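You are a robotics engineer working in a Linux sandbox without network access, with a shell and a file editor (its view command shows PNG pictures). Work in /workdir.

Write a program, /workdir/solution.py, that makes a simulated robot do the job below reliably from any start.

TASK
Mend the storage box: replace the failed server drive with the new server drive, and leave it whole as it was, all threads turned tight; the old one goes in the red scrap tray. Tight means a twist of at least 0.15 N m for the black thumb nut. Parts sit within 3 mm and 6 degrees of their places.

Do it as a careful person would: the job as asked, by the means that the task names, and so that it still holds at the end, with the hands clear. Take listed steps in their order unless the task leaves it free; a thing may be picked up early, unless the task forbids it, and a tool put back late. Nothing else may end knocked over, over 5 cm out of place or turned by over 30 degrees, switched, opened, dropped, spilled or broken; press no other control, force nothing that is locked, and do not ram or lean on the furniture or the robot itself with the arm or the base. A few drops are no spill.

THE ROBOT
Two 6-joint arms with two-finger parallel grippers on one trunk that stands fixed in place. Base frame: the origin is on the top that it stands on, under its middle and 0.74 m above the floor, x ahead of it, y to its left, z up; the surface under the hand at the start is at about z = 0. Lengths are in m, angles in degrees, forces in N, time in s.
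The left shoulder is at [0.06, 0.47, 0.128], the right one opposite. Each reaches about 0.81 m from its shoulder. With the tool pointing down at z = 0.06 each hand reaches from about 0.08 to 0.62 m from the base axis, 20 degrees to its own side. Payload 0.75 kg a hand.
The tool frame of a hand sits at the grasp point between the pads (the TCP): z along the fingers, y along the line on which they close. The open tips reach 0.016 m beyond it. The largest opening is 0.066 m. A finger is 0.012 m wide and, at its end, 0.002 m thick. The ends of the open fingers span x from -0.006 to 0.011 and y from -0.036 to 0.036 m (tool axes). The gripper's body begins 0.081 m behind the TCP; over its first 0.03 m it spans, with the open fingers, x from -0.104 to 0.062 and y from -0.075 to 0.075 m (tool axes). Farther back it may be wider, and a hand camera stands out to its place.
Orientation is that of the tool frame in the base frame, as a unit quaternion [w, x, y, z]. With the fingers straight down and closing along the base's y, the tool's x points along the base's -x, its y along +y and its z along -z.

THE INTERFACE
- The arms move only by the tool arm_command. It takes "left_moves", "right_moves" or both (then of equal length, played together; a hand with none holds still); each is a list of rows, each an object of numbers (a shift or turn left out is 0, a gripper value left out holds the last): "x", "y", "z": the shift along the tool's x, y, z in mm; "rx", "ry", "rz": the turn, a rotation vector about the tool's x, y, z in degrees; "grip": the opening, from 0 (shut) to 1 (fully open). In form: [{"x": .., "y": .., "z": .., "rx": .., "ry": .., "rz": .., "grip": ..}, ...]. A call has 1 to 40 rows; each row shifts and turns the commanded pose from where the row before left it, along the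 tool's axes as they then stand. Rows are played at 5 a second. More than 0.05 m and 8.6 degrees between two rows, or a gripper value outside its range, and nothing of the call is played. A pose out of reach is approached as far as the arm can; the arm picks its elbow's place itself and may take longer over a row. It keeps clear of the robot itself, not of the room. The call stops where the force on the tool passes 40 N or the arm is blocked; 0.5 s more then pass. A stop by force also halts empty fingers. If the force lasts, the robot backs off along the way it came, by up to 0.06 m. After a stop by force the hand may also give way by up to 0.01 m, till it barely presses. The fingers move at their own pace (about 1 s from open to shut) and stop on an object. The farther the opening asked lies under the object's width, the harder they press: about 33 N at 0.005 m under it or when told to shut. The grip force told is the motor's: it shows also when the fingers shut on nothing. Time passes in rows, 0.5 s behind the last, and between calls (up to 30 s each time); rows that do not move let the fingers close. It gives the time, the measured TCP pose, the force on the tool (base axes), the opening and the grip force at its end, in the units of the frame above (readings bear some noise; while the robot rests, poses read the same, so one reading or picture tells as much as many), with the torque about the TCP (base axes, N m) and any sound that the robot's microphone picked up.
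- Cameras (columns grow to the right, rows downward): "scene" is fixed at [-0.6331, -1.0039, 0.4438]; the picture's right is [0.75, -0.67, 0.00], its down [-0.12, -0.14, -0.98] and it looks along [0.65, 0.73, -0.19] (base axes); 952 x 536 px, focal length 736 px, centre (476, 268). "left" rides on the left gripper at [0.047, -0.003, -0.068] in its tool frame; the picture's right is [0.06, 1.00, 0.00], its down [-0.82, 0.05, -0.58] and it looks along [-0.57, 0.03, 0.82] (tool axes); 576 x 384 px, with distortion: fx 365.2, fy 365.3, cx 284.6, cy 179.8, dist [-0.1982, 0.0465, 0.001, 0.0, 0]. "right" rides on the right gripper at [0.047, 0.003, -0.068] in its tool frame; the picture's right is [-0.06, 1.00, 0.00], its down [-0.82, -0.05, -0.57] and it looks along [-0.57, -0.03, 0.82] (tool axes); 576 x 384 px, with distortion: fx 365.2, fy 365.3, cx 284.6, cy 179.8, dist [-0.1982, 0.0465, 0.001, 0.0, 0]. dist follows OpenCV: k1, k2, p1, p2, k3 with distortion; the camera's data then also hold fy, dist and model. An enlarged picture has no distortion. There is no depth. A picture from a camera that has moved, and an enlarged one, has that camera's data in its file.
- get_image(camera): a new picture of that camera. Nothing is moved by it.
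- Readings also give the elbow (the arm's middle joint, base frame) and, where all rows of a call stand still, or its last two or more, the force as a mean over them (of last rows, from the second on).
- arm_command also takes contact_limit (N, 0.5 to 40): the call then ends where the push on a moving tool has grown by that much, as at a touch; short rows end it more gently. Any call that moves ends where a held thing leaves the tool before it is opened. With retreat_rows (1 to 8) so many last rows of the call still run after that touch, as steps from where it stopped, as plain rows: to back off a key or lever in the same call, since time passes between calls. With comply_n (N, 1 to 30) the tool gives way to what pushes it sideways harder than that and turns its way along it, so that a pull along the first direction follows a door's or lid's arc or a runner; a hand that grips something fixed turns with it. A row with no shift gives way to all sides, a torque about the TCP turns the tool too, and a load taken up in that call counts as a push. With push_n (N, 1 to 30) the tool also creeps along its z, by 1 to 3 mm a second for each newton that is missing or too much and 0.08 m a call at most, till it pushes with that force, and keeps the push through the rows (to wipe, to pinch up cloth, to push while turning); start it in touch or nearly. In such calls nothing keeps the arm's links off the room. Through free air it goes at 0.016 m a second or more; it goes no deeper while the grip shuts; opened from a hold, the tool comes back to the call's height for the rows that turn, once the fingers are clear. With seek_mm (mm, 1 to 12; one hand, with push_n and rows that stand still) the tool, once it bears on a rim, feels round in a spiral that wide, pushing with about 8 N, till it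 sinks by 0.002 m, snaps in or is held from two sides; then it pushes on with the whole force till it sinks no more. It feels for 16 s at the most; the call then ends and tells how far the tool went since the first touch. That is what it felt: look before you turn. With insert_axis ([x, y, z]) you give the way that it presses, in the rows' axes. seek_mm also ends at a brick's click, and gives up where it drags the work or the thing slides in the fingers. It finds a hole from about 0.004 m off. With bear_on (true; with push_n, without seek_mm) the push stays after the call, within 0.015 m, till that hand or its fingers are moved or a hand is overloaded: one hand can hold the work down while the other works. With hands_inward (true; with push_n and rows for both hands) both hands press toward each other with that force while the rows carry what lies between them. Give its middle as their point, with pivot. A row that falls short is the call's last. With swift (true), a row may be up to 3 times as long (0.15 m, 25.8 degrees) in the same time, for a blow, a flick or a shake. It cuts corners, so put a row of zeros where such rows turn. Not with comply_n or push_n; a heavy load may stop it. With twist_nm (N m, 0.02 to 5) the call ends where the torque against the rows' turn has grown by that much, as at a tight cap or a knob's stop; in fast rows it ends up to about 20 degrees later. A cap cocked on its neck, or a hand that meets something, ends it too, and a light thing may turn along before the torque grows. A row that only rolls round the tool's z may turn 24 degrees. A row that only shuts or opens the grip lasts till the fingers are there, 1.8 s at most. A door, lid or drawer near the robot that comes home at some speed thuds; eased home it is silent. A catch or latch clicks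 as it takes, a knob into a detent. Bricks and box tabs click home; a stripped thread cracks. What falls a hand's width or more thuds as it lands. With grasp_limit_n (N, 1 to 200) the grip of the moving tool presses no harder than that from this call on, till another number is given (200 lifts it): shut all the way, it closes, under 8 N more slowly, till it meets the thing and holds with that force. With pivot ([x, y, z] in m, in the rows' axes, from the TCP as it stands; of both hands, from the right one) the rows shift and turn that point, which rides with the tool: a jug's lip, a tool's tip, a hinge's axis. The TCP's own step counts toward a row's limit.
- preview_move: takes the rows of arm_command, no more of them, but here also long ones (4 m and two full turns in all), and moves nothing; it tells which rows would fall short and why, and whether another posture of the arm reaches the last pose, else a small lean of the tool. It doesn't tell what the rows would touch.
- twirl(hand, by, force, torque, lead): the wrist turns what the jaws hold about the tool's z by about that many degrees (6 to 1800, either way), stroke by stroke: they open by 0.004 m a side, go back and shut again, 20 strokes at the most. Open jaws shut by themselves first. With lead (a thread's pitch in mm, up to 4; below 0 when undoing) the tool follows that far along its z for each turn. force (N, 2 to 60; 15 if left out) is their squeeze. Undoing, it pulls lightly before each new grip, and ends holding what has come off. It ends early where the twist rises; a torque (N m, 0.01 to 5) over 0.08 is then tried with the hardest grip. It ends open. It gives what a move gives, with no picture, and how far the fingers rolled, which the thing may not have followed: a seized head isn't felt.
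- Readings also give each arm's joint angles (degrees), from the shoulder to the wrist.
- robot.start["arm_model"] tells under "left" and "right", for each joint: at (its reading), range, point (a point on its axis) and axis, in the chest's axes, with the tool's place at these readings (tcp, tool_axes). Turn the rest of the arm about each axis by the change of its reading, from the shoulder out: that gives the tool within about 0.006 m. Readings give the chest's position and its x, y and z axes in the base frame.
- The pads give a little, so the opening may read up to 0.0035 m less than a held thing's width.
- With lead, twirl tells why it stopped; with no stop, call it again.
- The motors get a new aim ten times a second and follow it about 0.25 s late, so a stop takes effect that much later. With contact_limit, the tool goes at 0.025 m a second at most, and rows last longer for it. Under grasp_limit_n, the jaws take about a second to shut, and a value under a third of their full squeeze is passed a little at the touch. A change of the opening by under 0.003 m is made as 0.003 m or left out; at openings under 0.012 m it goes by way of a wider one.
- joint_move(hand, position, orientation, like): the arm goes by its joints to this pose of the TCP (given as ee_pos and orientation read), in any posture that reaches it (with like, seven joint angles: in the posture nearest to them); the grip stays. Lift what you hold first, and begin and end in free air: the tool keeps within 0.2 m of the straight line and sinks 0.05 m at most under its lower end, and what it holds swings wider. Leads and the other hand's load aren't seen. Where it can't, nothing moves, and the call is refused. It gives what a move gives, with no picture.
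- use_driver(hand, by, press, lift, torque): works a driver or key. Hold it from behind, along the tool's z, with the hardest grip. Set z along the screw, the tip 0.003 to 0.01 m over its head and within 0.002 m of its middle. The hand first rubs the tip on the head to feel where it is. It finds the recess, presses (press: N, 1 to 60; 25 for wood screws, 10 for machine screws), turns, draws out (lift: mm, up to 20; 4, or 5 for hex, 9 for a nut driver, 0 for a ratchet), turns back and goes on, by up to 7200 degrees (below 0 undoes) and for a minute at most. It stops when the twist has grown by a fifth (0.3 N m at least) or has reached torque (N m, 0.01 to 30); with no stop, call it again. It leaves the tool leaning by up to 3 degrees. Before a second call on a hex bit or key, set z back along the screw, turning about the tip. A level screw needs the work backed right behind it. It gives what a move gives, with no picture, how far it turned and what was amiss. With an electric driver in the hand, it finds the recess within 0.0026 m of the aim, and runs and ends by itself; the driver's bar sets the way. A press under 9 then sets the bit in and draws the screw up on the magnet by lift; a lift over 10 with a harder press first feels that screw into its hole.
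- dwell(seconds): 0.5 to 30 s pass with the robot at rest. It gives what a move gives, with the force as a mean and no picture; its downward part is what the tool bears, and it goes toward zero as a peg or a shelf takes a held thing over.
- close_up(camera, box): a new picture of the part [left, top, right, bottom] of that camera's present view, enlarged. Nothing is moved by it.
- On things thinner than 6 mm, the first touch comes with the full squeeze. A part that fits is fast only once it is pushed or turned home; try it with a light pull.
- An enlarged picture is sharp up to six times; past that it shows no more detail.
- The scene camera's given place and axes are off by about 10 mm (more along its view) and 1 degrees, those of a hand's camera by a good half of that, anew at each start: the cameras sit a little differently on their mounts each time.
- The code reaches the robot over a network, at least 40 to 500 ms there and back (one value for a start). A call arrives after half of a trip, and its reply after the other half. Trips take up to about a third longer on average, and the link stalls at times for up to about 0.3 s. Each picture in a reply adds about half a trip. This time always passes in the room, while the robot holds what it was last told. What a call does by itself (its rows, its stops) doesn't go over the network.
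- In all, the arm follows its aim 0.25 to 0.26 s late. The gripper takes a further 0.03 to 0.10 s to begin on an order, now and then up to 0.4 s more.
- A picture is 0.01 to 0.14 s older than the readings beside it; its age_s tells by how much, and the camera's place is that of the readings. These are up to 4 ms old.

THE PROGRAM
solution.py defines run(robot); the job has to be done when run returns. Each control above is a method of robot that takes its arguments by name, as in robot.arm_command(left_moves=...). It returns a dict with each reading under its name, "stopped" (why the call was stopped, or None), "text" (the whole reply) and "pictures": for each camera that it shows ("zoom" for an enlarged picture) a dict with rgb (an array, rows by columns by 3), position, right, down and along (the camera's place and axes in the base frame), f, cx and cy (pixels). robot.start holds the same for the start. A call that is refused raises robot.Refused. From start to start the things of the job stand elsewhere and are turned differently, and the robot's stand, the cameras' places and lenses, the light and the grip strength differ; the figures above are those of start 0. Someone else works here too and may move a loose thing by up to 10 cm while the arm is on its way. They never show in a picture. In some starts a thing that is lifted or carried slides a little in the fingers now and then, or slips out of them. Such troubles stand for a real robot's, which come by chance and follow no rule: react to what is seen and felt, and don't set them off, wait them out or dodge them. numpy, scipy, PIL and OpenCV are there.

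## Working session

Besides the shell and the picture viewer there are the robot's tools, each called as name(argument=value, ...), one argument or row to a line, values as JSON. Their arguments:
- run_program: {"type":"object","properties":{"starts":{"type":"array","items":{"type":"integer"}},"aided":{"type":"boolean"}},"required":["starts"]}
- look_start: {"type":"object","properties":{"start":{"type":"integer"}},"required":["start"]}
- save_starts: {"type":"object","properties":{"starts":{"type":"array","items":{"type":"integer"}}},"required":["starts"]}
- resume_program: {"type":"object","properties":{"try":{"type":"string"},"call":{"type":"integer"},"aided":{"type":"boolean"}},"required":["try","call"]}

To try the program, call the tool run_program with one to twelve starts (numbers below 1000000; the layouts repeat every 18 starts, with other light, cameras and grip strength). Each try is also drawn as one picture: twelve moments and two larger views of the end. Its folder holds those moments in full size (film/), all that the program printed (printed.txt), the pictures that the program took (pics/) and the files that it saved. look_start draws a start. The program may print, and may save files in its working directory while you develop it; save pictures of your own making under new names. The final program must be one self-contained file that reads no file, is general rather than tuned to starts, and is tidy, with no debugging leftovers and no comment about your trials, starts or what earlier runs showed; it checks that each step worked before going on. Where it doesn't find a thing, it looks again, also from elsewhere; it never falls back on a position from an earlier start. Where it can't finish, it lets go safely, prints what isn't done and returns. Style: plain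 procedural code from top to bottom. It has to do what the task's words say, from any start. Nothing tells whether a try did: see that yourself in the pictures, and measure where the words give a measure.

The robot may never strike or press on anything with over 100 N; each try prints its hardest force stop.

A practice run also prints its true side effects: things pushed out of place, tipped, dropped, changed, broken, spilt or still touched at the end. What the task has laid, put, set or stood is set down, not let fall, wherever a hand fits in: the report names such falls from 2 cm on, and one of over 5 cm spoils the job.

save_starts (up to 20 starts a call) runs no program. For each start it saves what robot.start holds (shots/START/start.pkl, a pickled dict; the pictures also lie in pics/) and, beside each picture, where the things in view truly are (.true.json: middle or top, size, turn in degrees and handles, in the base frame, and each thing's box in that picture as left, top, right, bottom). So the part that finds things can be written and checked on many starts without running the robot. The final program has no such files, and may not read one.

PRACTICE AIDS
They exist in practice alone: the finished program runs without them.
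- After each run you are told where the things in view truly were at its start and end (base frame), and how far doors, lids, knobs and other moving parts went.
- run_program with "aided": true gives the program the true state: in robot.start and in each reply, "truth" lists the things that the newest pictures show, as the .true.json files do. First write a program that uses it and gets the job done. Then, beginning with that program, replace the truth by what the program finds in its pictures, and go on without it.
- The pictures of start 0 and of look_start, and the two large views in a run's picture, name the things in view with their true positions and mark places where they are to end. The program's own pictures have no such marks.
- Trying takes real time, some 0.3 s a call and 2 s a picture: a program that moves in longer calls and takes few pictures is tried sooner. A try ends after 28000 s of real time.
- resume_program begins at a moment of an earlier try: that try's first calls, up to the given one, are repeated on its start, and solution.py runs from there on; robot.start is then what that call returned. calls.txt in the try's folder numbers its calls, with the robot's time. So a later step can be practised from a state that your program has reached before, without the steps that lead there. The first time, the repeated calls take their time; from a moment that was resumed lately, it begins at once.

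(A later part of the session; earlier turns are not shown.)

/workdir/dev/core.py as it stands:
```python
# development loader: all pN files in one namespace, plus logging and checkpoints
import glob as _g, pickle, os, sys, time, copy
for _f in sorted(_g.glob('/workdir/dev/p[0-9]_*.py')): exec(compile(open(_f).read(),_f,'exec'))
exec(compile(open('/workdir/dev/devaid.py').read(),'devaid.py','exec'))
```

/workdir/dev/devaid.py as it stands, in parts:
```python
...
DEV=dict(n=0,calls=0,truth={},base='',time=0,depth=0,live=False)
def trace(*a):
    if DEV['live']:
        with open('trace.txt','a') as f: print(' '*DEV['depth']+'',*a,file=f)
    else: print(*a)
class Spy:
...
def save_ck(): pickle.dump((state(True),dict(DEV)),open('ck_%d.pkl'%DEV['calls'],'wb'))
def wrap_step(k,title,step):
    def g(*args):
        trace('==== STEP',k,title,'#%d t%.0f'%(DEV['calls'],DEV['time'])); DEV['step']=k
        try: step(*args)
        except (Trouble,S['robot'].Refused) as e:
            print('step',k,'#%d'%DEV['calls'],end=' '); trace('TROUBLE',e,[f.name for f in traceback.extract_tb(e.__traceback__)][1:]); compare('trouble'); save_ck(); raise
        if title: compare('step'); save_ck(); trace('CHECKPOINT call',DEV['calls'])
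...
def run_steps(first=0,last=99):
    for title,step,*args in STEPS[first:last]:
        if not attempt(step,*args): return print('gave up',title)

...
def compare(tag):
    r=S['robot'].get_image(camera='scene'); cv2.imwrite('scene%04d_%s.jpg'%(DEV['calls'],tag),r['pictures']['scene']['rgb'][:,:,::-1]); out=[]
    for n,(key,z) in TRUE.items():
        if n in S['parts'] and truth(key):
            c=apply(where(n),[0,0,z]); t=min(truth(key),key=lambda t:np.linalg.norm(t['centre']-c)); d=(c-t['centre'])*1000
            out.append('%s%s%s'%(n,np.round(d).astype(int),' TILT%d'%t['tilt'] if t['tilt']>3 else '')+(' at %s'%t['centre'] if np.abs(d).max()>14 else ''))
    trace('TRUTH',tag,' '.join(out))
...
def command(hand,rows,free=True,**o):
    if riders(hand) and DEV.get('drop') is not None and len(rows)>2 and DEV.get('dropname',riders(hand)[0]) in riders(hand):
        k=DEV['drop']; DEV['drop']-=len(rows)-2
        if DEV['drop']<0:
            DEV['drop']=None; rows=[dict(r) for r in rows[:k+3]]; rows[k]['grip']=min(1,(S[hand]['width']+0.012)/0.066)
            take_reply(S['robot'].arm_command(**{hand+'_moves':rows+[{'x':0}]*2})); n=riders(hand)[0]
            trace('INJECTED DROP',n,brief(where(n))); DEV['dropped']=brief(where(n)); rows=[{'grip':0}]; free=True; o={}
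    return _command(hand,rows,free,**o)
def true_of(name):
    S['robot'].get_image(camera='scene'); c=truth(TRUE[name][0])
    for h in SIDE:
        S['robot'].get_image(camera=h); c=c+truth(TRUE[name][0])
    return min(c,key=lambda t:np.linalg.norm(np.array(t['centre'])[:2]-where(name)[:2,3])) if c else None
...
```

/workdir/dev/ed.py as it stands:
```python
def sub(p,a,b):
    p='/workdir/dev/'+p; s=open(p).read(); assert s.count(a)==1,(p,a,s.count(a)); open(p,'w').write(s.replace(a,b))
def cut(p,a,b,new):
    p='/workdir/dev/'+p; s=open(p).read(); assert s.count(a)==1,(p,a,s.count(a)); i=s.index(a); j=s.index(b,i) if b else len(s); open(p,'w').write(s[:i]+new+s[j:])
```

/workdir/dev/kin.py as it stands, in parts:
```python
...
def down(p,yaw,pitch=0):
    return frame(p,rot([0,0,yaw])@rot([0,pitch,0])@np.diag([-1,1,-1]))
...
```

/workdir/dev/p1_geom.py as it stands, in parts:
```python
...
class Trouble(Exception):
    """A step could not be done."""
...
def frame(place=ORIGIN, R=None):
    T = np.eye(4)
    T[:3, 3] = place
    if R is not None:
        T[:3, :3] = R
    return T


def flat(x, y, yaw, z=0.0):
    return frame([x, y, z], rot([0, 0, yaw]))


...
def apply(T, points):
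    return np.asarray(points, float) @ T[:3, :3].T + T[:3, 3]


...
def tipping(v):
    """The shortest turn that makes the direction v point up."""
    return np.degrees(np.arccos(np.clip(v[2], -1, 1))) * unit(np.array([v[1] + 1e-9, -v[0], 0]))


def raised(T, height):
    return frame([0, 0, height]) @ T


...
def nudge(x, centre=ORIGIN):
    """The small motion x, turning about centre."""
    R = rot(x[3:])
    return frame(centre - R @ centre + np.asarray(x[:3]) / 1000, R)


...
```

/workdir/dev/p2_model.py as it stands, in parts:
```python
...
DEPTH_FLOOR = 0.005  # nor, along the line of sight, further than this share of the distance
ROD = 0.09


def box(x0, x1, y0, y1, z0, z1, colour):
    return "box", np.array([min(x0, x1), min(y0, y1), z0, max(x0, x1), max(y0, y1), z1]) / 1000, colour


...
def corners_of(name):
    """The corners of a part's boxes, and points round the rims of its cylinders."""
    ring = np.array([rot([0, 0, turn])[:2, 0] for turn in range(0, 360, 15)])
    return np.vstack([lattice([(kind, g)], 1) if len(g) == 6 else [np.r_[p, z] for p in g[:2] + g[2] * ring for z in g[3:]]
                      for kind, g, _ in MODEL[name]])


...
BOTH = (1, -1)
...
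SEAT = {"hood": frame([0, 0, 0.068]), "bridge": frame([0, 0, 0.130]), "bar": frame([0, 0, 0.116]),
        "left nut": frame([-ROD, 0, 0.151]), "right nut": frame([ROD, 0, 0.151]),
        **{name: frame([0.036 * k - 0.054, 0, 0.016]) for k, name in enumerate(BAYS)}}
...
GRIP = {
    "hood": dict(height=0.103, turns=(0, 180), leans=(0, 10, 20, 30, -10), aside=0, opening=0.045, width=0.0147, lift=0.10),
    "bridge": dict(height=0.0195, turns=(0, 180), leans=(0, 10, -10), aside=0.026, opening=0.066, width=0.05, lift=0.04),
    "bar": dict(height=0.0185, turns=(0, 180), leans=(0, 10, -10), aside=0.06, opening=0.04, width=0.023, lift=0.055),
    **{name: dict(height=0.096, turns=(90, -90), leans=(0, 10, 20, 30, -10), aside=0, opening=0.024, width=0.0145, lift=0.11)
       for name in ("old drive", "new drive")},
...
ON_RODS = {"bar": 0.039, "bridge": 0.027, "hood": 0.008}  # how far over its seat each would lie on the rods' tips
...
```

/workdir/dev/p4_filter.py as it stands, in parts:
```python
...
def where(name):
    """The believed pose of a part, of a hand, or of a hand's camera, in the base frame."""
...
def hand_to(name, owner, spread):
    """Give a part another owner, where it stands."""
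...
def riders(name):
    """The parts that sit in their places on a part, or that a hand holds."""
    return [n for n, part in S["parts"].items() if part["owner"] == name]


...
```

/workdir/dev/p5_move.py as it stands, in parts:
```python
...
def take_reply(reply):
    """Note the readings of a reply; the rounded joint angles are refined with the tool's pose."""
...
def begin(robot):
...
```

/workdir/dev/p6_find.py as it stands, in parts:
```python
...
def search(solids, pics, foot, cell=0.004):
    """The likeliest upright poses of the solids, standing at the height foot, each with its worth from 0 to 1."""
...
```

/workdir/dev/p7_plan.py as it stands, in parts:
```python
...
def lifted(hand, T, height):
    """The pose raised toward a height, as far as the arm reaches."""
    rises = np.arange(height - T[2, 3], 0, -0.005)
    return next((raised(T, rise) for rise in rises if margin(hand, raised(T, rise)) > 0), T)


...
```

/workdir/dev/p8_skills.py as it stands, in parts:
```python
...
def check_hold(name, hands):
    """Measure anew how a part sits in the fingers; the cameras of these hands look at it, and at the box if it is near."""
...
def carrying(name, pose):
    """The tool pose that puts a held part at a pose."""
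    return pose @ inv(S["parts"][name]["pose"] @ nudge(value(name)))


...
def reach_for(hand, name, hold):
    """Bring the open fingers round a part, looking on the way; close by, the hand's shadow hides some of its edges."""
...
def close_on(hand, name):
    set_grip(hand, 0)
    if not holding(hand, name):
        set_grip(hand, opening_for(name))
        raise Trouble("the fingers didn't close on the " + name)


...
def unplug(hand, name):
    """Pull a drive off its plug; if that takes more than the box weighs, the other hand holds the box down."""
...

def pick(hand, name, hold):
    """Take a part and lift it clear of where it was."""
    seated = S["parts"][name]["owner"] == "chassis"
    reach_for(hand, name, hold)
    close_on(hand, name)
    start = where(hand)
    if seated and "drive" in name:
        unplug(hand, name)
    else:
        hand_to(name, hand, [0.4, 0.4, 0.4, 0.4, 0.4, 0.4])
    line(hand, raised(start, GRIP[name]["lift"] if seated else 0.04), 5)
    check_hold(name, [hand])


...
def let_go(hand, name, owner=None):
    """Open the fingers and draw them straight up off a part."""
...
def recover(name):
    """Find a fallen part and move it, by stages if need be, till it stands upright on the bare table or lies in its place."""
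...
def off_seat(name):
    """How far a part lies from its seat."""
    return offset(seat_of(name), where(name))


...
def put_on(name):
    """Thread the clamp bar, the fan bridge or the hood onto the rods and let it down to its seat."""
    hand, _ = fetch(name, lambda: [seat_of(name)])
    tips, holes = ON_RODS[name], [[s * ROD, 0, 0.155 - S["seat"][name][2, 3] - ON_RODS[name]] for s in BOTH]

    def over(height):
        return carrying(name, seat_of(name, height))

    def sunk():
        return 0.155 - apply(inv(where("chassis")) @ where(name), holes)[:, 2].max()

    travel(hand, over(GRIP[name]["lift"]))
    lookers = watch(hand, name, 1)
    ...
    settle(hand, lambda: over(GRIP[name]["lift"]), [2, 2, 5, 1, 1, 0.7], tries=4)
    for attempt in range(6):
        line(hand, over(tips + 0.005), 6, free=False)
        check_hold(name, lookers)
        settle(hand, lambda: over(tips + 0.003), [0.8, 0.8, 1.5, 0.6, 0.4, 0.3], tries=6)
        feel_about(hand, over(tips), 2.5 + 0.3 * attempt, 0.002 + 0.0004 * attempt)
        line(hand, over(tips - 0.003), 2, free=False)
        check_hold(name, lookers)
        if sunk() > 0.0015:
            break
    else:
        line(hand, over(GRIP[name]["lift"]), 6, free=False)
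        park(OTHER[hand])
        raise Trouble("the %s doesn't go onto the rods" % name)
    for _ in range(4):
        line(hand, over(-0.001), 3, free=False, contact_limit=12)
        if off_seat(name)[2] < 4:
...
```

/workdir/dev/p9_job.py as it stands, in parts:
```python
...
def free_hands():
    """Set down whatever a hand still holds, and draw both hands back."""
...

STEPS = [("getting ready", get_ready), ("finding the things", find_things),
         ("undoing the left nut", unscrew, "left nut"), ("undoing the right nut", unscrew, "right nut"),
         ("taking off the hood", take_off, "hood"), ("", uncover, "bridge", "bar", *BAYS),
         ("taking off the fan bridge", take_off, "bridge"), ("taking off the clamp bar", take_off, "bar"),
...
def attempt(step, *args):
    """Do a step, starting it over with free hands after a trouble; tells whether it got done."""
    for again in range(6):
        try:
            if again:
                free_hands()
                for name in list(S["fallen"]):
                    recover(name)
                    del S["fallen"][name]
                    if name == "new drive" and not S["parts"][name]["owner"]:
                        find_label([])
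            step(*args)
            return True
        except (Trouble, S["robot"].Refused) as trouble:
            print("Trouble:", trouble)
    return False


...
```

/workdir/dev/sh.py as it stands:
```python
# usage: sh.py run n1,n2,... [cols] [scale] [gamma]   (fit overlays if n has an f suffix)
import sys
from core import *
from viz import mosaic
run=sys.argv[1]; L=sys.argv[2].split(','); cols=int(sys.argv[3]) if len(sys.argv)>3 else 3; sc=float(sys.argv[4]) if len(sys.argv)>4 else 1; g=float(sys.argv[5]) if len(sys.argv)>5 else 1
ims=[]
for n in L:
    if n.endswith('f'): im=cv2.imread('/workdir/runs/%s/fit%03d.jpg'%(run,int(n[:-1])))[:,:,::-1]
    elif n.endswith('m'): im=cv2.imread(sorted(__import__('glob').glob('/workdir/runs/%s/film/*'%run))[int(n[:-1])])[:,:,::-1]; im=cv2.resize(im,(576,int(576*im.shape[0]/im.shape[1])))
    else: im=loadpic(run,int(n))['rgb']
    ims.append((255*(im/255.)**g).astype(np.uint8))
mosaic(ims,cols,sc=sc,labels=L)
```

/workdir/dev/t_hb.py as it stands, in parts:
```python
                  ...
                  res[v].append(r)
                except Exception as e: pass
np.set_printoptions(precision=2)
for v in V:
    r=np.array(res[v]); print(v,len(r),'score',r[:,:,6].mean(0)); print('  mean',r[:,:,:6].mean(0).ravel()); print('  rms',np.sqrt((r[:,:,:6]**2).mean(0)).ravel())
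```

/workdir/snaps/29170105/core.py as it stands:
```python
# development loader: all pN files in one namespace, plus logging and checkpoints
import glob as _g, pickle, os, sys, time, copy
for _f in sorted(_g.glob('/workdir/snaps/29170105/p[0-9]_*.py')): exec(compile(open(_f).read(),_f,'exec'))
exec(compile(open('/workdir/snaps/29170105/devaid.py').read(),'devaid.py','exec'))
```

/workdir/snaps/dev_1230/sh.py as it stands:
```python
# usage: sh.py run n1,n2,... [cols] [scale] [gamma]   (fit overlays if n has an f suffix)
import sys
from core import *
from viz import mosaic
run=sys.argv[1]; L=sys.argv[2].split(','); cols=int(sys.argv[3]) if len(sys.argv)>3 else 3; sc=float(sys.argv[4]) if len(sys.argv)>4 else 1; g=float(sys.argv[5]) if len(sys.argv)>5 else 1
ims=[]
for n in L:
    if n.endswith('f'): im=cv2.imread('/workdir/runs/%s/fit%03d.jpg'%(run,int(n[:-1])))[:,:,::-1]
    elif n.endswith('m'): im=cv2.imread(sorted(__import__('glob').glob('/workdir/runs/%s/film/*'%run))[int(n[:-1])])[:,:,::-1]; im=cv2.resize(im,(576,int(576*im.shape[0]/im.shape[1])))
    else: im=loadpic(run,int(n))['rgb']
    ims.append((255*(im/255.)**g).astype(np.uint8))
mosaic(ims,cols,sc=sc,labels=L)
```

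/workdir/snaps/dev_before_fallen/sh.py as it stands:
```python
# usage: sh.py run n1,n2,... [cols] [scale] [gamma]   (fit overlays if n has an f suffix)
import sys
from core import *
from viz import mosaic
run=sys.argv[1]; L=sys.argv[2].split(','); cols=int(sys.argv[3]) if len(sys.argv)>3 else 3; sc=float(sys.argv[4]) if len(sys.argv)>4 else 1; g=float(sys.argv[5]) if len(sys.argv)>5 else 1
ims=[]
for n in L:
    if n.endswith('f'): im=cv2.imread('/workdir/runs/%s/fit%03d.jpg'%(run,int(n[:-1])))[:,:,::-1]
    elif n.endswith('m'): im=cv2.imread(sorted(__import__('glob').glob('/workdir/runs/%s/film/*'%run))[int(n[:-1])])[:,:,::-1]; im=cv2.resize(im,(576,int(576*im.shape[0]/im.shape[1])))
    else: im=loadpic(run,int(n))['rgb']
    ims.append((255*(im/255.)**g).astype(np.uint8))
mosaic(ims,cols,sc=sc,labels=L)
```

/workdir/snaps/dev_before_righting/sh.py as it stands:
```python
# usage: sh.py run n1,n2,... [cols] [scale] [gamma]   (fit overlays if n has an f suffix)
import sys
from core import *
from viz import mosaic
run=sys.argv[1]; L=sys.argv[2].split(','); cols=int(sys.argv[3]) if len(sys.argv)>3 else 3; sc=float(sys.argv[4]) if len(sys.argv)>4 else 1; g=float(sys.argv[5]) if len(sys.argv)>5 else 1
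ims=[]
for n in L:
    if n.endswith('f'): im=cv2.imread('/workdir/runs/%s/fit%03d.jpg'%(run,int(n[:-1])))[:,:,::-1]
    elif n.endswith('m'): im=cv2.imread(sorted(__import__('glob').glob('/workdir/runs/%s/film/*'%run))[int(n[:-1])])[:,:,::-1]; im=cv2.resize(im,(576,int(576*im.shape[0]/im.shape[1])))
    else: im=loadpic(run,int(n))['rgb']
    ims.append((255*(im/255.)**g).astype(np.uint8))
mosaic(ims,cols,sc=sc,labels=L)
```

View /workdir/pics/a.png

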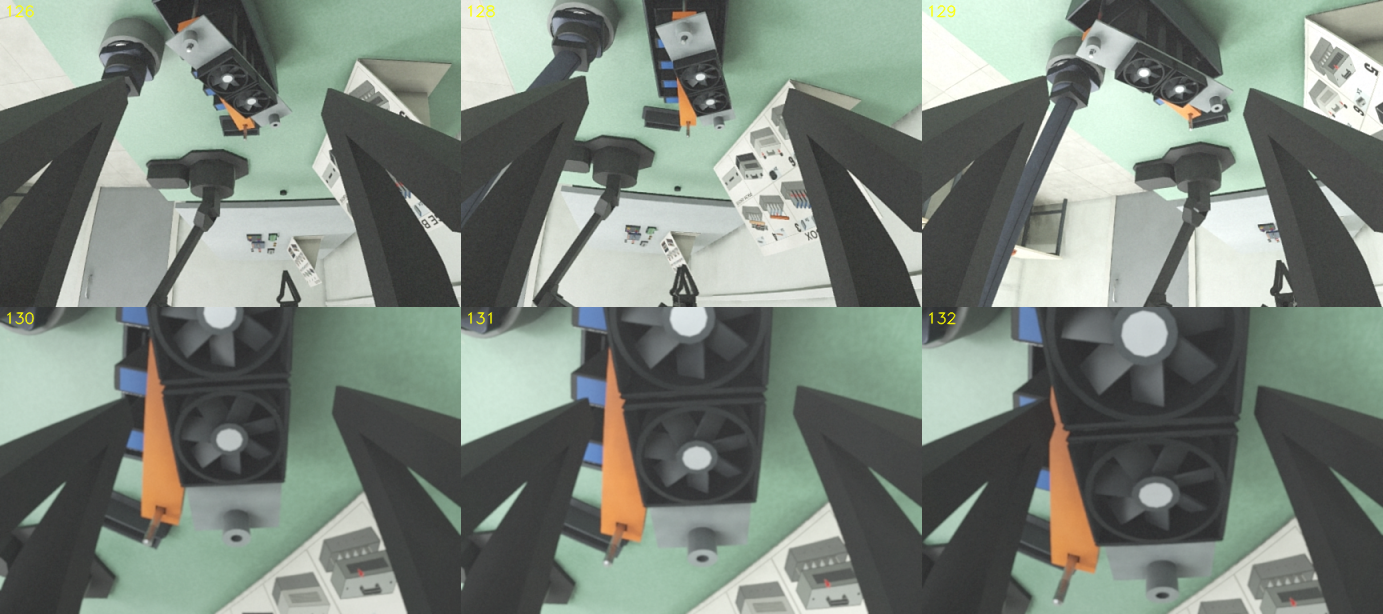

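```bash
cd /workdir/dev; export OMP_NUM_THREADS=1
python3 - <<'E'
import glob,re
import numpy as np
from collections import defaultdict
D=defaultdict(list)
num=r'\[\s*(-?[\d.]+)\s+(-?[\d.]+)\s+(-?[\d.]+)\s*\]'
for f in sorted(glob.glob('/workdir/runs/0[456]*/trace.txt')):
    L=open(f).read().split('\n'); step=None
    for i,l in enumerate(L):
        m=re.search(r'==== STEP (\d+)',l)
        if m: step=int(m.group(1))
        m=re.search(r'= close_on (\w+) ([\w ]+?) ->.* F'+num,l)
        if m and i+1<len(L) and '= line' in L[i+1]:
            k=re.search(r'-> None '+num+' F'+num,L[i+1])
            if k and step not in (2,3) : D[m.group(2).split()[-1],step in(4,6,7)].append((float(k.group(3)),float(k.group(6)),float(k.group(6))-float(m.group(5)),f.split('/')[-2]))
for k,v in sorted(D.items()):
    a=np.array([x[:3] for x in v]); print(k,len(v),'dz',np.percentile(a[:,0],[0,2,50]).round(1),'Fz',np.percentile(a[:,1],[0,2,50]).round(1),[(x[0],x[1],x[3]) for x in v if x[0]<-8 or x[1]<-10])
E
grep -l "passed its limit" ../runs/0[456]*/trace.txt | while read f; do echo -n "$(basename $(dirname $f)): "; grep -A2 "STOPPED.*passed its limit" $f | grep -v "arm_command\]" | head -2 | sed 's/stopped in row.*limit at//; s/(the readings.*//' | cut -c1-130 | tr '\n' ' '; echo; done; sed -n 150,260p devaid.py | cut -c1-230
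```

```text
('bar', False) 75 dz [-7.1 -5.5 -1.3] Fz [-3.2 -2.3 -1.2] []
('bar', True) 76 dz [-7.2 -5.4 -0.6] Fz [-3.9 -3.8 -0.8] []
('bridge', False) 74 dz [-26.5  -9.2  -1.5] Fz [-19.4  -3.   -1.7] [(-11.0, -2.9, '052_start85'), (-26.5, -19.4, '061_start126')]
('bridge', True) 78 dz [-6.1 -5.5 -1.4] Fz [-4.6 -4.2 -1.6] []
('drive', False) 84 dz [-11.   -9.2  -1. ] Fz [-5.6 -4.2 -2.2] [(-9.1, -2.8, '042_start55'), (-11.0, -4.0, '045_start8'), (-8.7, -3.6, '045_start84'), (-8.5, -0.5, '060_start116'), (-9.3, -3.7, '060_start120')]
('hood', False) 68 dz [-8.3 -8.  -3. ] Fz [-4.8 -4.8 -3. ] [(-8.1, -4.8, '043_start64'), (-8.3, -3.6, '054_start92')]
('hood', True) 82 dz [-7.7 -5.8 -2.1] Fz [-8.4 -7.4 -3.7] []
('nut', False) 147 dz [-8.  -6.6 -0.2] Fz [-3.4 -2.6 -0.5] []
052_start82:     [764 STOPPED]  48 N   TROUBLE the right arm was stopped:  48 N  
052_start85:     [987 STOPPED]  45 N     > let_go right bridge #987 
061_start124:   [705 STOPPED]  44 N   TROUBLE the right nut has slipped out of the fingers ['screw_on', 'g', 'start_nut', 'play', 'command', 'command'] 
061_start126:     [481 STOPPED]  40 N   > free_hands #481 
    import random; begin(Spy(robot)); run_steps(0,2); rnd=random.Random(int(1e4*abs(robot.start['left_ee_pos'][0]))); cases=[]
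    for k,name,rows in ((2,'left nut',45),(3,'right nut',45),(4,'hood',60),(5,None,0),(6,'bridge',50),(7,'bar',50),(8,None,0),(9,'old drive',55),(10,'new drive',50)):
        if not name: run_steps(k,k+1); continue
        DEV['drop']=rnd.randrange(12,rows); DEV['dropname']=name; DEV['dropped']=None
        try: STEPS[k][1](*STEPS[k][2:])
        except (Trouble,robot.Refused) as e: print(e,end='; ')
        if not DEV['dropped']: print(name,'not dropped'); free_hands(); continue
        free_hands(); first=DEV['n']+1; survey(); t=true_of(name); print('from',DEV['dropped'],'->',t and (t['centre'],t['tilt']),'pics',first)
        cases.append((name,first,t)); pickle.dump(cases,open('cases.pkl','wb')); DEV['drop']=None
        if t is None: continue
        if np.linalg.norm(np.array(t['centre'])[:2]-where('chassis')[:2,3])<0.13 and t['centre'][2]>0.07: return
        S['heights']=stamp(S['heights'],[box(-500*max(t['size']),500*max(t['size']),-500*max(t['size']),500*max(t['size']),0,2000*t['centre'][2],'dark')],flat(*t['centre'][:2],0))
        put(name,flat(9,9,0),FIXED)

def restore_pic(robot,run,call,n,calls):
    restore(robot,run,call); st=pickle.load(open('/workdir/runs/%s/pic%03d.pkl'%(run,n),'rb'))[1]
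    for h in SIDE: st[h]['lens']=S[h]['lens']
    S.update(st); DEV['calls']=calls; take_reply(robot.start)

_choose_pose=choose_pose
def choose_pose(name,pics,poses):
    DEV['tries']=DEV.get('tries',0)+1; st=state(True); r=_choose_pose(name,pics,poses)
    if DEV['live']:
        c=apply(where(name),centre_of(name)); ts=truth(TRUE[name][0]); t=min(ts,key=lambda t:np.linalg.norm(t['centre']-c)) if ts else None
        pickle.dump((name,[(p['n'],p['eye']) for p in pics],poses,st,t),open('case%03d.pkl'%pics[0]['n'],'wb'))
        msg='[p%d %s t%.0f/%s e%s]'%(pics[0]['n'],'ok' if r else 'no',np.degrees(np.arccos(np.clip(where(name)[2,2],-1,1))),t and t['tilt'],t and '%.0f'%(1000*np.linalg.norm(t['centre']-c)))
        trace('FOUND',name,msg,t and t['centre']); print(msg,end=' ')
    return r
for _n in 'find_fallen recover tip_down'.split(): logged(_n)
logged('choose_pinch',lambda *a:''); logged('choose_drag',lambda *a:'')
def toss(name,rng,tilts=(50,110)):
    hand,_=fetch(name,tuple); spot=free_spot(hand,name); hold=inv(where(name))@where(hand)
    for k in range(300):
        a=rng.uniform(0,7); R=rot([0,0,rng.uniform(0,360)])@rot(rng.uniform(*tilts)*np.array([np.cos(a),np.sin(a),0]))
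        T=flat(*spot[:2,3],0)@resting(name,R)@hold; T=raised(T,max(0.03,0.03-headroom(T)))
        if margin(hand,T)>5 and margin(hand,raised(T,0.05))>3 and headroom(T,terrain(0.03,[name]))>0.01 and route(hand,T): break
    else: T=raised(spot,0.1)@hold
    travel(hand,T); take_reply(S['robot'].arm_command(**{hand+'_moves':[{'grip':1}]+[{'x':0}]*3}))
    try: command(hand,[{'grip':1}])
    except Trouble: pass
    line(hand,lifted(hand,where(hand),where(hand)[2,3]+0.05),free=False)
def exp_falls(robot,names,upto=9):
    begin(Spy(robot)); run_steps(0,upto); rng=np.random.default_rng(int(1e4*abs(robot.start['left_ee_pos'][0]))); lost=set()
    for name in names:
        if name in lost or name not in S['parts']: continue
        print(name,end=': '); trace('==== TOSS',name)
        try: toss(name,rng)
        except (Trouble,robot.Refused) as e: print('toss failed',e); attempt(free_hands); continue
        for k in range(2):
            try: free_hands(); name in S['fallen'] and (recover(name),S['fallen'].pop(name)); t=true_of(name); print('done',t and t['tilt']); break
            except (Trouble,robot.Refused) as e: print('TROUBLE #%d p%d'%(DEV['calls'],DEV['n']),e,end='; '); trace('TROUBLE',e); compare('trouble'); save_ck()
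        else:
            print(); lost.add(name); S['fallen'].pop(name,None)
            if S['parts'][name]['owner'] in SIDE: return

def drop_at(name,place):
    hand,_=fetch(name,tuple); hold=inv(where(name))@where(hand); best=None
    shut=lattice(gripper(0.036),0.01)
    for z in np.arange(0.03,0.2,0.01):
        for yaw,lean in itertools.product(range(0,360,30),(0,15,-15)):
            T=flat(*place[:2],yaw,z)@frame(ORIGIN,rot([0,lean,0]))@hold
            if margin(hand,T)>5 and margin(hand,raised(T,0.05))>3 and headroom(T,terrain(0.004,[name]),shut)>0.002 and route(hand,T): best=T; break
        if best is not None: break
    if best is None: raise Trouble('no drop pose')
    travel(hand,best); settle(hand,lambda:best,[1,1,2,2,2,3]); take_reply(S['robot'].arm_command(**{hand+'_moves':[{'grip':0.036/0.066}]+[{'x':0}]*3}))
    try: command(hand,[{'x':0}]); put(name,flat(*place[:2],0),FIXED); S['fallen'][name]=0.022
    except Trouble: pass
    line(hand,lifted(hand,where(hand),where(hand)[2,3]+0.05),free=False)
def flip_over(name):
    global stance
    keep=stance; F=nudge([0,0,0,180,0,0],centre_of(name))
    def flipped(n,hold):
        w,pose=keep(n,inv(F)@hold); return w,pose@inv(F)
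    stance=flipped
    try:
        for k in range(3):
            free_hands(); find_fallen(name)
            if where(name)[2,2]<-0.9: break
            hand,hold,S['fallen'][name]=choose_pinch(name); pick(hand,name,hold); lay_aside(hand,name)
    finally: stance=keep
def exp_tight(robot,kinds,name='left nut'):
    begin(Spy(robot)); run_steps(0,3); rng=np.random.default_rng(int(1e4*abs(robot.start['left_ee_pos'][0])))
    for kind in kinds:
        print(kind,end=': '); trace('==== TOSS',kind)
        try:
            h=choose_grasp(name,where(name))[0]
            if kind=='corner':
                locate('tray'); drop_at(name,min((apply(where('tray'),[0.05*a,0.065*b,0]) for a in BOTH for b in BOTH),key=lambda p:abs(np.linalg.norm(p-shoulder(h))-0.38)))
            elif kind=='wall':
                drop_at(name,min((apply(where('chassis'),p) for s in BOTH for p in ([0.07*s,0.068,0],[0.07*s,-0.068,0],[0.126*s,0,0])),key=lambda p:abs(np.linalg.norm(p-shoulder(h))-0.38)))
            else:
                toss(name,rng,(70,100))
                if kind=='flip': flip_over(name); print('|',end=' ')
        except (Trouble,robot.Refused) as e: print('toss failed',e); attempt(free_hands)
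        for k in range(2):
            try: free_hands(); name in S['fallen'] and (recover(name),S['fallen'].pop(name)); t=true_of(name); print('done',t and t['tilt']); break
            except (Trouble,robot.Refused) as e: print('TROUBLE #%d p%d'%(DEV['calls'],DEV['n']),e,end='; '); trace('TROUBLE',e); compare('trouble'); save_ck()
        else: return print()
```

```bash
cd /workdir/dev; export OMP_NUM_THREADS=1
python3 - <<'E'
from ed import sub,cut
sub('p8_skills.py','''def pick(hand, name, hold):
    """Take a part and lift it clear of where it was."""
    seated = S["parts"][name]["owner"] == "chassis"
    reach_for(hand, name, hold)
    close_on(hand, name)
    start = where(hand)
    if seated and "drive" in name:
        unplug(hand, name)
    else:
        hand_to(name, hand, [0.4, 0.4, 0.4, 0.4, 0.4, 0.4])
    line(hand, raised(start, GRIP[name]["lift"] if seated else 0.04), 5)
    check_hold(name, [hand])
''','''def holes_of(name):
    """The lower mouths of a part's two holes, in the box's frame."""
    depth = ROD_TIP - SEAT[name][2, 3] - ON_RODS[name]
    return apply(inv(where("chassis")) @ where(name), [[s * ROD, 0, depth] for s in BOTH])


def level_on_rod(hand, name):
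    """A part that hangs askew on a rod binds there: turn it level about that hole, so that no corner comes down."""
    T, corners = where(name), corners_of(name)
    aside, hole = min((np.hypot(abs(hole[0]) - ROD, hole[1]), tuple(hole)) for hole in holes_of(name))
    if aside < 0.012 and 0.85 < abs(T[2, 2]) < np.cos(np.radians(1.5)):
        goal = nudge(np.r_[ORIGIN, tipping(T[:3, 2] * np.sign(T[2, 2]))], apply(where("chassis"), hole)) @ T
        goal = raised(goal, max((apply(T, corners) - apply(goal, corners))[:, 2].max(), 0))
        line(hand, carrying(name, goal), 2, free=False, contact_limit=12)


def pick(hand, name, hold):
    """Take a part and lift it clear of where it was, with less force than would lift the box."""
    owner = S["parts"][name]["owner"]
    reach_for(hand, name, hold)
    close_on(hand, name)
    start = where(hand)
    if owner and "drive" in name:
        unplug(hand, name)
    else:
        hand_to(name, hand, np.full(6, 0.4))
    top = start[2, 3] + (GRIP[name]["lift"] if owner else 0.04)
    for _ in range(6):
        if name in ON_RODS:
            level_on_rod(hand, name)
        stopped = line(hand, raised(where(hand), max(top - where(hand)[2, 3], 0.01)), 5, free=False, contact_limit=12)
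        check_hold(name, [hand])
        if not stopped and where(hand)[2, 3] > top - 0.016:
            return
    line(hand, start, 5, free=False, contact_limit=12)
    let_go(hand, name, owner)
    raise Trouble("the %s is caught and can't be lifted" % name)
''')
sub('p8_skills.py','''    tips, holes = ON_RODS[name], [[s * ROD, 0, 0.155 - S["seat"][name][2, 3] - ON_RODS[name]] for s in BOTH]
''','''    tips = ON_RODS[name]
''')
sub('p8_skills.py','''    def sunk():
        return 0.155 - apply(inv(where("chassis")) @ where(name), holes)[:, 2].max()

''','')
sub('p8_skills.py','''        if sunk() > 0.0015:''','''        if holes_of(name)[:, 2].max() < ROD_TIP - 0.0015:''')
sub('p2_model.py','ROD = 0.09\n','ROD, ROD_TIP = 0.09, 0.155  # how far the rods stand from the middle, and the height at which a hole takes them\n')
sub('p9_job.py','''

STEPS = [''','''

def let_down():
    """As a last resort, lower what a hand holds till it rests on something, and let go there."""
    for hand in SIDE:
        for name in riders(hand):
            height = apply(where(name), corners_of(name))[:, 2].min()
            line(hand, raised(where(hand), -height), 5, free=False, contact_limit=12)
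            let_go(hand, name)


STEPS = [''')
sub('p9_job.py','''        except (Trouble, S["robot"].Refused) as trouble:
            print("Trouble:", trouble)
    return False
''','''        except Exception as trouble:  # a refused call, or a picture that makes no sense, is met in the same way
            print("Trouble:", trouble)
    return False


def give_up(steps):
    """Leave things safe, and tell what isn't done."""
    for way_out in (free_hands, let_down, free_hands):
        try:
            way_out()
        except Exception as trouble:
            print("Trouble:", trouble)
    print("Not done:", ", ".join(title for title, *_ in steps if title))
''')
sub('p9_job.py','''            attempt(free_hands)
            print("Not done:", ", ".join(title for title, *_ in STEPS[k:] if title))
            return
''','''            return give_up(STEPS[k:])
''')
sub('devaid.py','''        except (Trouble,S['robot'].Refused) as e:
            print('step',k''','''        except Exception as e:
            if not isinstance(e,(Trouble,S['robot'].Refused)): print('BUG',traceback.format_exc()[-700:])
            print('step',k''')
open('devaid.py','a').write('''
def on_one_rod(name,yaw,s):
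    global confirm_seat,let_go,line
    keep=confirm_seat,let_go,line; S['seat'][name]=frame([s*ROD,0,0])@flat(0,0,yaw)@frame([-s*ROD,0,0])@SEAT[name]
    class Stop(Exception): pass
    def line2(hand,T,step=20.0,**o):
        if step==3 and o.get('contact_limit') and riders(hand) and np.linalg.norm(off_seat(name)[:2])<15: raise Stop(hand)
        return keep[2](hand,T,step,**o)
    line=line2
    try: put_on(name)
    except Stop as e: hand=e.args[0]
    finally: confirm_seat,let_go,line=keep; S['seat'][name]=SEAT[name]
    line(hand,raised(where(hand),-0.006),2,free=False,contact_limit=8)
    take_reply(S['robot'].arm_command(**{hand+'_moves':[{'grip':1}]+[{'x':0}]*4}))
    try: command(hand,[{'grip':1}])
    except Trouble: pass
    line(hand,lifted(hand,where(hand),where(hand)[2,3]+0.05),free=False)
def exp_rod(robot,cases):
    begin(Spy(robot)); run_steps(0,8); rng=np.random.default_rng(int(1e4*abs(robot.start['left_ee_pos'][0])))
    for name,yaw in cases:
        if yaw is None: attempt(put_on,name); continue
        print(name,yaw,end=': '); trace('==== TOSS',name,yaw)
        try: on_one_rod(name,yaw*rng.choice(BOTH),rng.choice(BOTH))
        except (Trouble,robot.Refused) as e: print('toss failed',e); attempt(free_hands); continue
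        for k in range(2):
            try: free_hands(); name in S['fallen'] and (recover(name),S['fallen'].pop(name)); t=true_of(name); print('done',t and (t['tilt'],t['centre'][2])); break
            except (Trouble,robot.Refused) as e: print('TROUBLE #%d p%d'%(DEV['calls'],DEV['n']),e,end='; '); trace('TROUBLE',e); compare('trouble'); save_ck()
        else: return print()
''')
E
python3 -c "from core import *; print('ok')"; cd ..
dev/snap.sh "exp_rod(robot,[('bar',15),('bar',40),('bar',None),('bridge',15),('bridge',25),('bridge',45)])"
```

```text
ok
/workdir/snaps/29174531
```

run_program(
  starts=[126,134,135,136],
  aided=true,
)

```text
start 126: the program ran to its end; ended at 1586 s after 695 calls; force stops 0; side effects: none; picture: runs/062_start126/film.png
truly, at the start (base frame, m): storage box chassis middle [0.154, 0.017, 0.079], turned -76.0 degrees; storage box hood middle [0.154, 0.017, 0.125], turned -76.0 degrees; new server drive middle [0.158, -0.245, 0.054], turned -90.0 degrees; black thumb nut middle [0.132, 0.105, 0.158], turned -76.0 degrees; black thumb nut middle [0.176, -0.07, 0.158], turned -76.0 degrees; red scrap tray middle [0.193, 0.245, 0.018], turned -90.0 degrees; leaflet middle [0.457, -0.28, 0.133], turned -93.0 degrees
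truly, at the end (base frame, m): storage box chassis middle [0.154, 0.017, 0.079], turned -76.0 degrees; orange clamp bar middle [0.543, 0.564, 0.012], turned -155.0 degrees; fan bridge middle [0.346, 0.578, 0.009], turned 0.0 degrees; storage box hood middle [0.437, 0.325, 0.056], turned 3.0 degrees; server drive middle [0.141, 0.07, 0.066], turned -76.0 degrees; server drive middle [0.15, 0.035, 0.066], turned -76.0 degrees; new server drive middle [0.158, -0.245, 0.054], turned -90.0 degrees; server drive middle [0.167, -0.035, 0.066], turned -76.0 degrees; black thumb nut middle [0.423, 0.177, 0.008], turned 85.0 degrees; black thumb nut middle [0.282, -0.682, 0.008], turned -75.0 degrees; failed server drive middle [0.159, 0.0, 0.066], turned -76.0 degrees; leaflet middle [0.457, -0.28, 0.133], turned -93.0 degrees
bar 15: [p113 ok t0/0 e5] TROUBLE #422 p120 the bar has slipped out of the fingers; [p153 ok t91/90 e4] [p162 ok t90/90 e5] [p171 ok t90/90 e5] [p180 ok t91/90 e6] [p189 ok t90/90 e7] [p198 ok t90/90 e5] TROUBLE #694 p206 the fallen bar can't be set upright;

start 134: the program crashed; ended at 1555 s after 675 calls; force stops 0; side effects: none; picture: runs/062_start134/film.png
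truly, at the start (base frame, m): storage box chassis middle [0.248, -0.067, 0.079], turned -63.0 degrees; storage box hood middle [0.248, -0.067, 0.125], turned -63.0 degrees; new server drive middle [0.258, -0.245, 0.054], turned -90.0 degrees; black thumb nut middle [0.207, 0.013, 0.158], turned -63.0 degrees; black thumb nut middle [0.289, -0.147, 0.158], turned -63.0 degrees; scrap tray top [0.293, 0.245, 0.004], turned -90.0 degrees; red scrap tray middle [0.293, 0.245, 0.018], turned -90.0 degrees; leaflet middle [0.612, -0.269, 0.133], turned -81.0 degrees
truly, at the end (base frame, m): storage box chassis middle [0.248, -0.067, 0.079], turned -63.0 degrees; orange clamp bar middle [0.248, -0.068, 0.123], turned -63.0 degrees; fan bridge middle [0.271, -0.059, 0.138], turned -78.0 degrees; storage box hood middle [0.352, -0.422, 0.056], turned 0.0 degrees; server drive middle [0.223, -0.019, 0.066], turned -63.0 degrees; server drive middle [0.24, -0.051, 0.066], turned -63.0 degrees; new server drive middle [0.258, -0.245, 0.054], turned -90.0 degrees; server drive middle [0.273, -0.115, 0.066], turned -63.0 degrees; black thumb nut middle [0.494, 0.276, 0.008], turned 98.0 degrees; black thumb nut middle [0.37, -0.562, 0.008], turned -40.0 degrees; failed server drive middle [0.256, -0.083, 0.066], turned -63.0 degrees; scrap tray top [0.293, 0.245, 0.004], turned -90.0 degrees; red scrap tray middle [0.293, 0.245, 0.018], turned -90.0 degrees
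bar 15: [p97 ok t1/0 e3] [p106 ok t0/0 e4] done (0, 0.007)
bar 40: [p121 ok t12/13 e3] [p125 ok t32/13 e5] [p134 ok t0/0 e3] done (0, 0.007)
bridge 15: [p162 ok t5/7 e5] [p166 no t135/7 e191] [p194 no t146/None eNone] [p198 no t146/None eNone] [p202 no t146/None eNone] [p206 no t147/None eNone] Traceback (most recent call last):
  File "<frozen runpy>", line 203, in _run_module_as_main
  File "<frozen runpy>", line 88, in _run_code
  File "solution.py", line 5, in run
    exp_rod(robot,[('bar',15),('bar',40),('bar',None),('bridge',15),('bridge',25),('bridge',45)])
    ~~~~~~~^^^^^^^^^^^^^^^^^^^^^^^^^^^^^^^^^^^^^^^^^^^^^^^^^^^^^^^^^^^^^^^^^^^^^^^^^^^^^^^^^^^^^^
  File "devaid.py", line 274, in exp_rod
  File "devaid.py", line 81, in g
  File "/workdir/snaps/29174531/p8_skills.py", line 374, in recover
    find_fallen(name)
    ~~~~~~~~~~~^^^^^^
  File "devaid.py", line 81, in g
  File "/workdir/snaps/29174531/p8_skills.py", line 117, in find_fallen
    if poses and choose_pose(name, close, poses):
                 ~~~~~~~~~~~^^^^^^^^^^^^^^^^^^^^
  File "devaid.py", line 172, in choose_pose
  File "/workdir/snaps/29174531/p6_lost.py", line 149, in choose_pose
    shares, counts = np.array([agreement(pic, name) for pic in pics]).T
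    ^^^^^^^^^^^^^^
ValueError: not enough values to unpack (expected 2, got 0)

start 135: the program ran to its end; ended at 1657 s after 769 calls; force stops 0; side effects: none; picture: runs/062_start135/film.png
truly, at the start (base frame, m): storage box chassis middle [0.216, -0.059, 0.079], turned -107.0 degrees; storage box hood middle [0.216, -0.059, 0.125], turned -107.0 degrees; new server drive middle [0.158, -0.295, 0.054], turned -90.0 degrees; black thumb nut middle [0.243, 0.027, 0.158], turned -107.0 degrees; black thumb nut middle [0.19, -0.145, 0.158], turned -107.0 degrees; scrap tray top [0.193, 0.195, 0.004], turned -90.0 degrees; red scrap tray middle [0.193, 0.195, 0.018], turned -90.0 degrees; leaflet middle [0.606, -0.254, 0.133], turned -89.0 degrees
truly, at the end (base frame, m): storage box chassis middle [0.217, -0.059, 0.079], turned -107.0 degrees; orange clamp bar middle [0.217, -0.058, 0.123], turned -107.0 degrees; fan bridge middle [0.354, -0.339, 0.009], turned -150.0 degrees; storage box hood middle [0.276, -0.699, 0.056], turned 0.0 degrees; server drive middle [0.233, -0.008, 0.066], turned -107.0 degrees; server drive middle [0.222, -0.042, 0.066], turned -107.0 degrees; new server drive middle [0.158, -0.295, 0.054], turned -90.0 degrees; server drive middle [0.201, -0.111, 0.066], turned -107.0 degrees; black thumb nut middle [0.429, 0.202, 0.008], turned 62.0 degrees; black thumb nut middle [0.355, -0.58, 0.008], turned -94.0 degrees; failed server drive middle [0.211, -0.076, 0.066], turned -107.0 degrees; scrap tray top [0.193, 0.195, 0.004], turned -90.0 degrees; leaflet middle [0.606, -0.254, 0.133], turned -89.0 degrees; red scrap tray middle [0.193, 0.195, 0.018], turned -90.0 degrees
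bar 15: [p99 ok t0/0 e2] [p108 ok t0/0 e2] done (0, 0.007)
bar 40: [p123 ok t51/14 e4] [p127 ok t46/14 e6] [p136 ok t0/0 e3] done (0, 0.007)
bridge 15: [p164 ok t5/6 e3] [p168 ok t3/6 e2] [p177 ok t0/0 e2] done (0, 0.009)
bridge 25: [p192 ok t8/7 e3] [p201 ok t0/0 e3] done (0, 0.009)
bridge 45: [p216 ok t8/8 e3] [p220 ok t8/8 e3] [p229 ok t0/0 e3] done (0, 0.009)

start 136: the program ran to its end; ended at 2020 s after 897 calls; force stops 0; side effects: wj nas fans is still touched; picture: runs/062_start136/film.png
truly, at the start (base frame, m): storage box chassis middle [0.186, -0.027, 0.079], turned -88.0 degrees; storage box hood middle [0.186, -0.027, 0.125], turned -88.0 degrees; new server drive middle [0.108, -0.295, 0.054], turned -90.0 degrees; black thumb nut middle [0.182, 0.063, 0.158], turned -88.0 degrees; black thumb nut middle [0.19, -0.117, 0.158], turned -88.0 degrees; red scrap tray middle [0.143, 0.195, 0.018], turned -90.0 degrees; leaflet middle [0.316, -0.486, 0.133], turned -84.0 degrees
truly, at the end (base frame, m): storage box chassis middle [0.186, -0.027, 0.079], turned -88.0 degrees; orange clamp bar middle [0.186, -0.027, 0.123], turned 92.0 degrees; fan bridge middle [0.153, -0.023, 0.176], turned -108.0 degrees; storage box hood middle [0.448, -0.141, 0.056], turned -60.0 degrees; server drive middle [0.183, 0.027, 0.066], turned -88.0 degrees; server drive middle [0.185, -0.009, 0.066], turned -88.0 degrees; new server drive middle [0.108, -0.295, 0.054], turned -90.0 degrees; server drive middle [0.188, -0.081, 0.066], turned -88.0 degrees; black thumb nut middle [0.404, 0.201, 0.008], turned 68.0 degrees; black thumb nut middle [0.284, -0.051, 0.008], turned -113.0 degrees; failed server drive middle [0.186, -0.045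, 0.066], turned -88.0 degrees; scrap tray top [0.143, 0.195, 0.004], turned -90.0 degrees; red scrap tray middle [0.143, 0.195, 0.018], turned -90.0 degrees
step 3 #253 Trouble: the right nut has slipped out of the fingers
[p71 ok t90/90 e3] [p79 no t146/90 e3] [p95 no t180/90 e4] [p103 ok t90/90 e3] [p111 ok t89/90 e4] [p120 no t90/0 e8] [p168 no t90/0 e61] [p184 no t89/0 e117] [p200 no t136/0 e535] Trouble: the fallen right nut can't be found
[p248 ok t0/0 e2] bar 15: [p289 ok t0/0 e3] [p298 ok t0/0 e3] done (0, 0.007)
bar 40: toss failed the bar has slipped out of the fingers
bridge 15: [p332 ok t5/7 e1] [p336 ok t6/7 e2] TROUBLE #895 p343 there is no free spot for the bridge; TROUBLE #896 p343 there is no free spot for the bridge;
```

```bash
cd /workdir
awk '/FOUND bridge \[p162/,/FOUND bridge \[p166/' runs/062_start134/trace.txt | cut -c1-150 | grep -v "arm_command\]\|likely\|pic 16[6-9] \|travel\|settle" | sed 's/(left hand.*\|(right hand.*//' | head -60
```

```text
   FOUND bridge [p162 ok t5/7 e5] [0.271, -0.059, 0.138]
   guess (123 17 63 y89 t45) -0.71 -> (123 17 63 y89 t45) -0.71 worth 0.034
   guess (113 26 50 y89 t45) 0.71 -> (113 26 50 y89 t45) 0.71 worth 0.007
   guess (117 -2 40 y107 t0) -1.00 -> (117 -2 40 y107 t0) -1.00 worth 0.024
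   guess (117 -2 40 y-73 t0) -1.00 -> (117 -2 40 y-73 t0) -1.00 worth 0.024
   FOUND bridge [p166 no t135/7 e191] [0.271, -0.059, 0.138]
```

```bash
cd /workdir; awk '/FOUND bar \[p153/,/FOUND bar \[p171/' runs/062_start126/trace.txt | cut -c1-150 | grep  "FOUND\|choose_pinch\|free_spot\|close_on\|check_hold\|let_go\|STOPPED\|tip_down" | sed 's/(left hand.*\|(right hand.*//' | head -24; grep "FOUND bar" runs/062_start126/trace.txt | cut -c1-90
```

```text
   FOUND bar [p153 ok t91/90 e4] [0.294, 0.17, 0.012]
  = choose_pinch bar -> left (-7 7 7 y36 t90) 0.013  #504
   = close_on left bar -> None F[3.3 2.3 5.6] w13.2 #519
   = check_hold bar . -> None off seat [-107.9  172.7  -73.6   62.7  -79.9  -77.9] #521
  = free_spot left bar -> (488 483 38 y5 t35)  #521
   = check_hold bar . -> None off seat [-368.1  435.   -40.1   10.1   36.    73.3] #525
   > tip_down left bar #528
   > let_go left bar #529
   FOUND bar [p162 ok t90/90 e5] [0.487, 0.49, 0.012]
  = choose_pinch bar -> left (6 8 7 y153 t90) 0.013  #541
   = close_on left bar -> None F[-0.3 -0.5  0.8] w12.8 #552
   = check_hold bar . -> None off seat [-380.9  443.4  -68.8   60.8   80.8   80.8] #554
  = free_spot left bar -> (548 564 35 y54 t40)  #554
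   = check_hold bar . -> None off seat [-430.2  510.7  -48.2   37.3   32.8  128.7] #556
   > tip_down left bar #560
   > let_go left bar #561
   FOUND bar [p171 ok t90/90 e5] [0.538, 0.566, 0.012]
   FOUND bar [p113 ok t0/0 e5] [0.181, 0.028, 0.123]
   FOUND bar [p153 ok t91/90 e4] [0.294, 0.17, 0.012]
   FOUND bar [p162 ok t90/90 e5] [0.487, 0.49, 0.012]
   FOUND bar [p171 ok t90/90 e5] [0.538, 0.566, 0.012]
   FOUND bar [p180 ok t91/90 e6] [0.427, 0.473, 0.012]
   FOUND bar [p189 ok t90/90 e7] [0.541, 0.566, 0.012]
   FOUND bar [p198 ok t90/90 e5] [0.415, 0.464, 0.012]
```

```bash
cd /workdir/dev; export OMP_NUM_THREADS=1; grep -n "FOUND bridge \[p162" -B14 ../runs/062_start134/trace.txt | grep "guess\|likely" | cut -c1-200; awk '/TOSS bridge 15/,/FOUND bridge \[p162/' ../runs/062_start134/trace.txt | grep "travel\|find_fallen\|> let\|line" | tail -8 | cut -c1-110; awk '/FOUND bridge \[p162/,/FOUND bridge \[p166/' ../runs/062_start134/trace.txt | grep "travel\|likely" | cut -c1-160; python3 sh.py 062_start134 162,163,164,165,166,167,168,169 4 0.6 0.7
```

```text
1029-   guess (306 24 18 y124 t0) -1.00 -> (299 21 18 y117 t0) -1.00 worth 0.404
1038-   guess (244 -64 130 y-63 t0) 1.00 -> (244 -64 130 y-63 t0) 1.00 worth 0.302
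 = line right (266 -56 218 y103 t0) -> None [-0.6 -2.1  1.5] F[-2.  -5.6 -3.4] w66.0 #571
  = travel left (260 460 320 y177 t0) -> None [-5.   2.2  0.6] F[-0.5 -0.9  0.2] w65.8 #572
  = travel right (260 -460 320 y-177 t0) -> None [-3.2 -3.5  0.5] F[-1.8  0.9  0. ] w66.0 #573
  > find_fallen bridge #573
   = travel right (326 -174 333 y-60 t5) -> None [ 3.1  2.4 -6.4] F[0.7 2.4 0.8] w66.0 #574
   = travel right (101 -186 273 y-140 t25) -> None [-2.2 -2.8  1.7] F[ 0.4 -0.5  0.7] w66.0 #576
   = travel right (365 -241 273 y-60 t25) -> None [ 0.4  1.2 -7.1] F[-2.3 -0.9 -2. ] w66.0 #578
   = travel right (194 -167 333 y-120 t5) -> None [-1.7 -1.4  1.5] F[-1.  -2.9 -2.3] w66.0 #580
   = travel right (238 -185 394 y-100 t5) -> None [ 0.8  1.2 -1.3] F[-1.1 -2.5 -3.5] w66.0 #582
   = travel right (367 -241 334 y-60 t25) -> None [ 0.4  0.6 -1.5] F[-2.3 -0.1 -1.7] w66.0 #584
   = travel right (103 -186 334 y-140 t25) -> None [-0.7  0.4 -1.2] F[0.5 2.3 3. ] w66.0 #586
   = travel right (225 -261 334 y-100 t25) -> None [-0.7 -2.5 -0.4] F[-0.7 -0.2 -0.9] w66.0 #588
   likely [(141, np.float64(-0.7), True), (119, np.float64(-1.0), False), (86, np.float64(1.0), False), (77, np.float64(-0.8), False), (59, np.float64(0.0), Fal
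```

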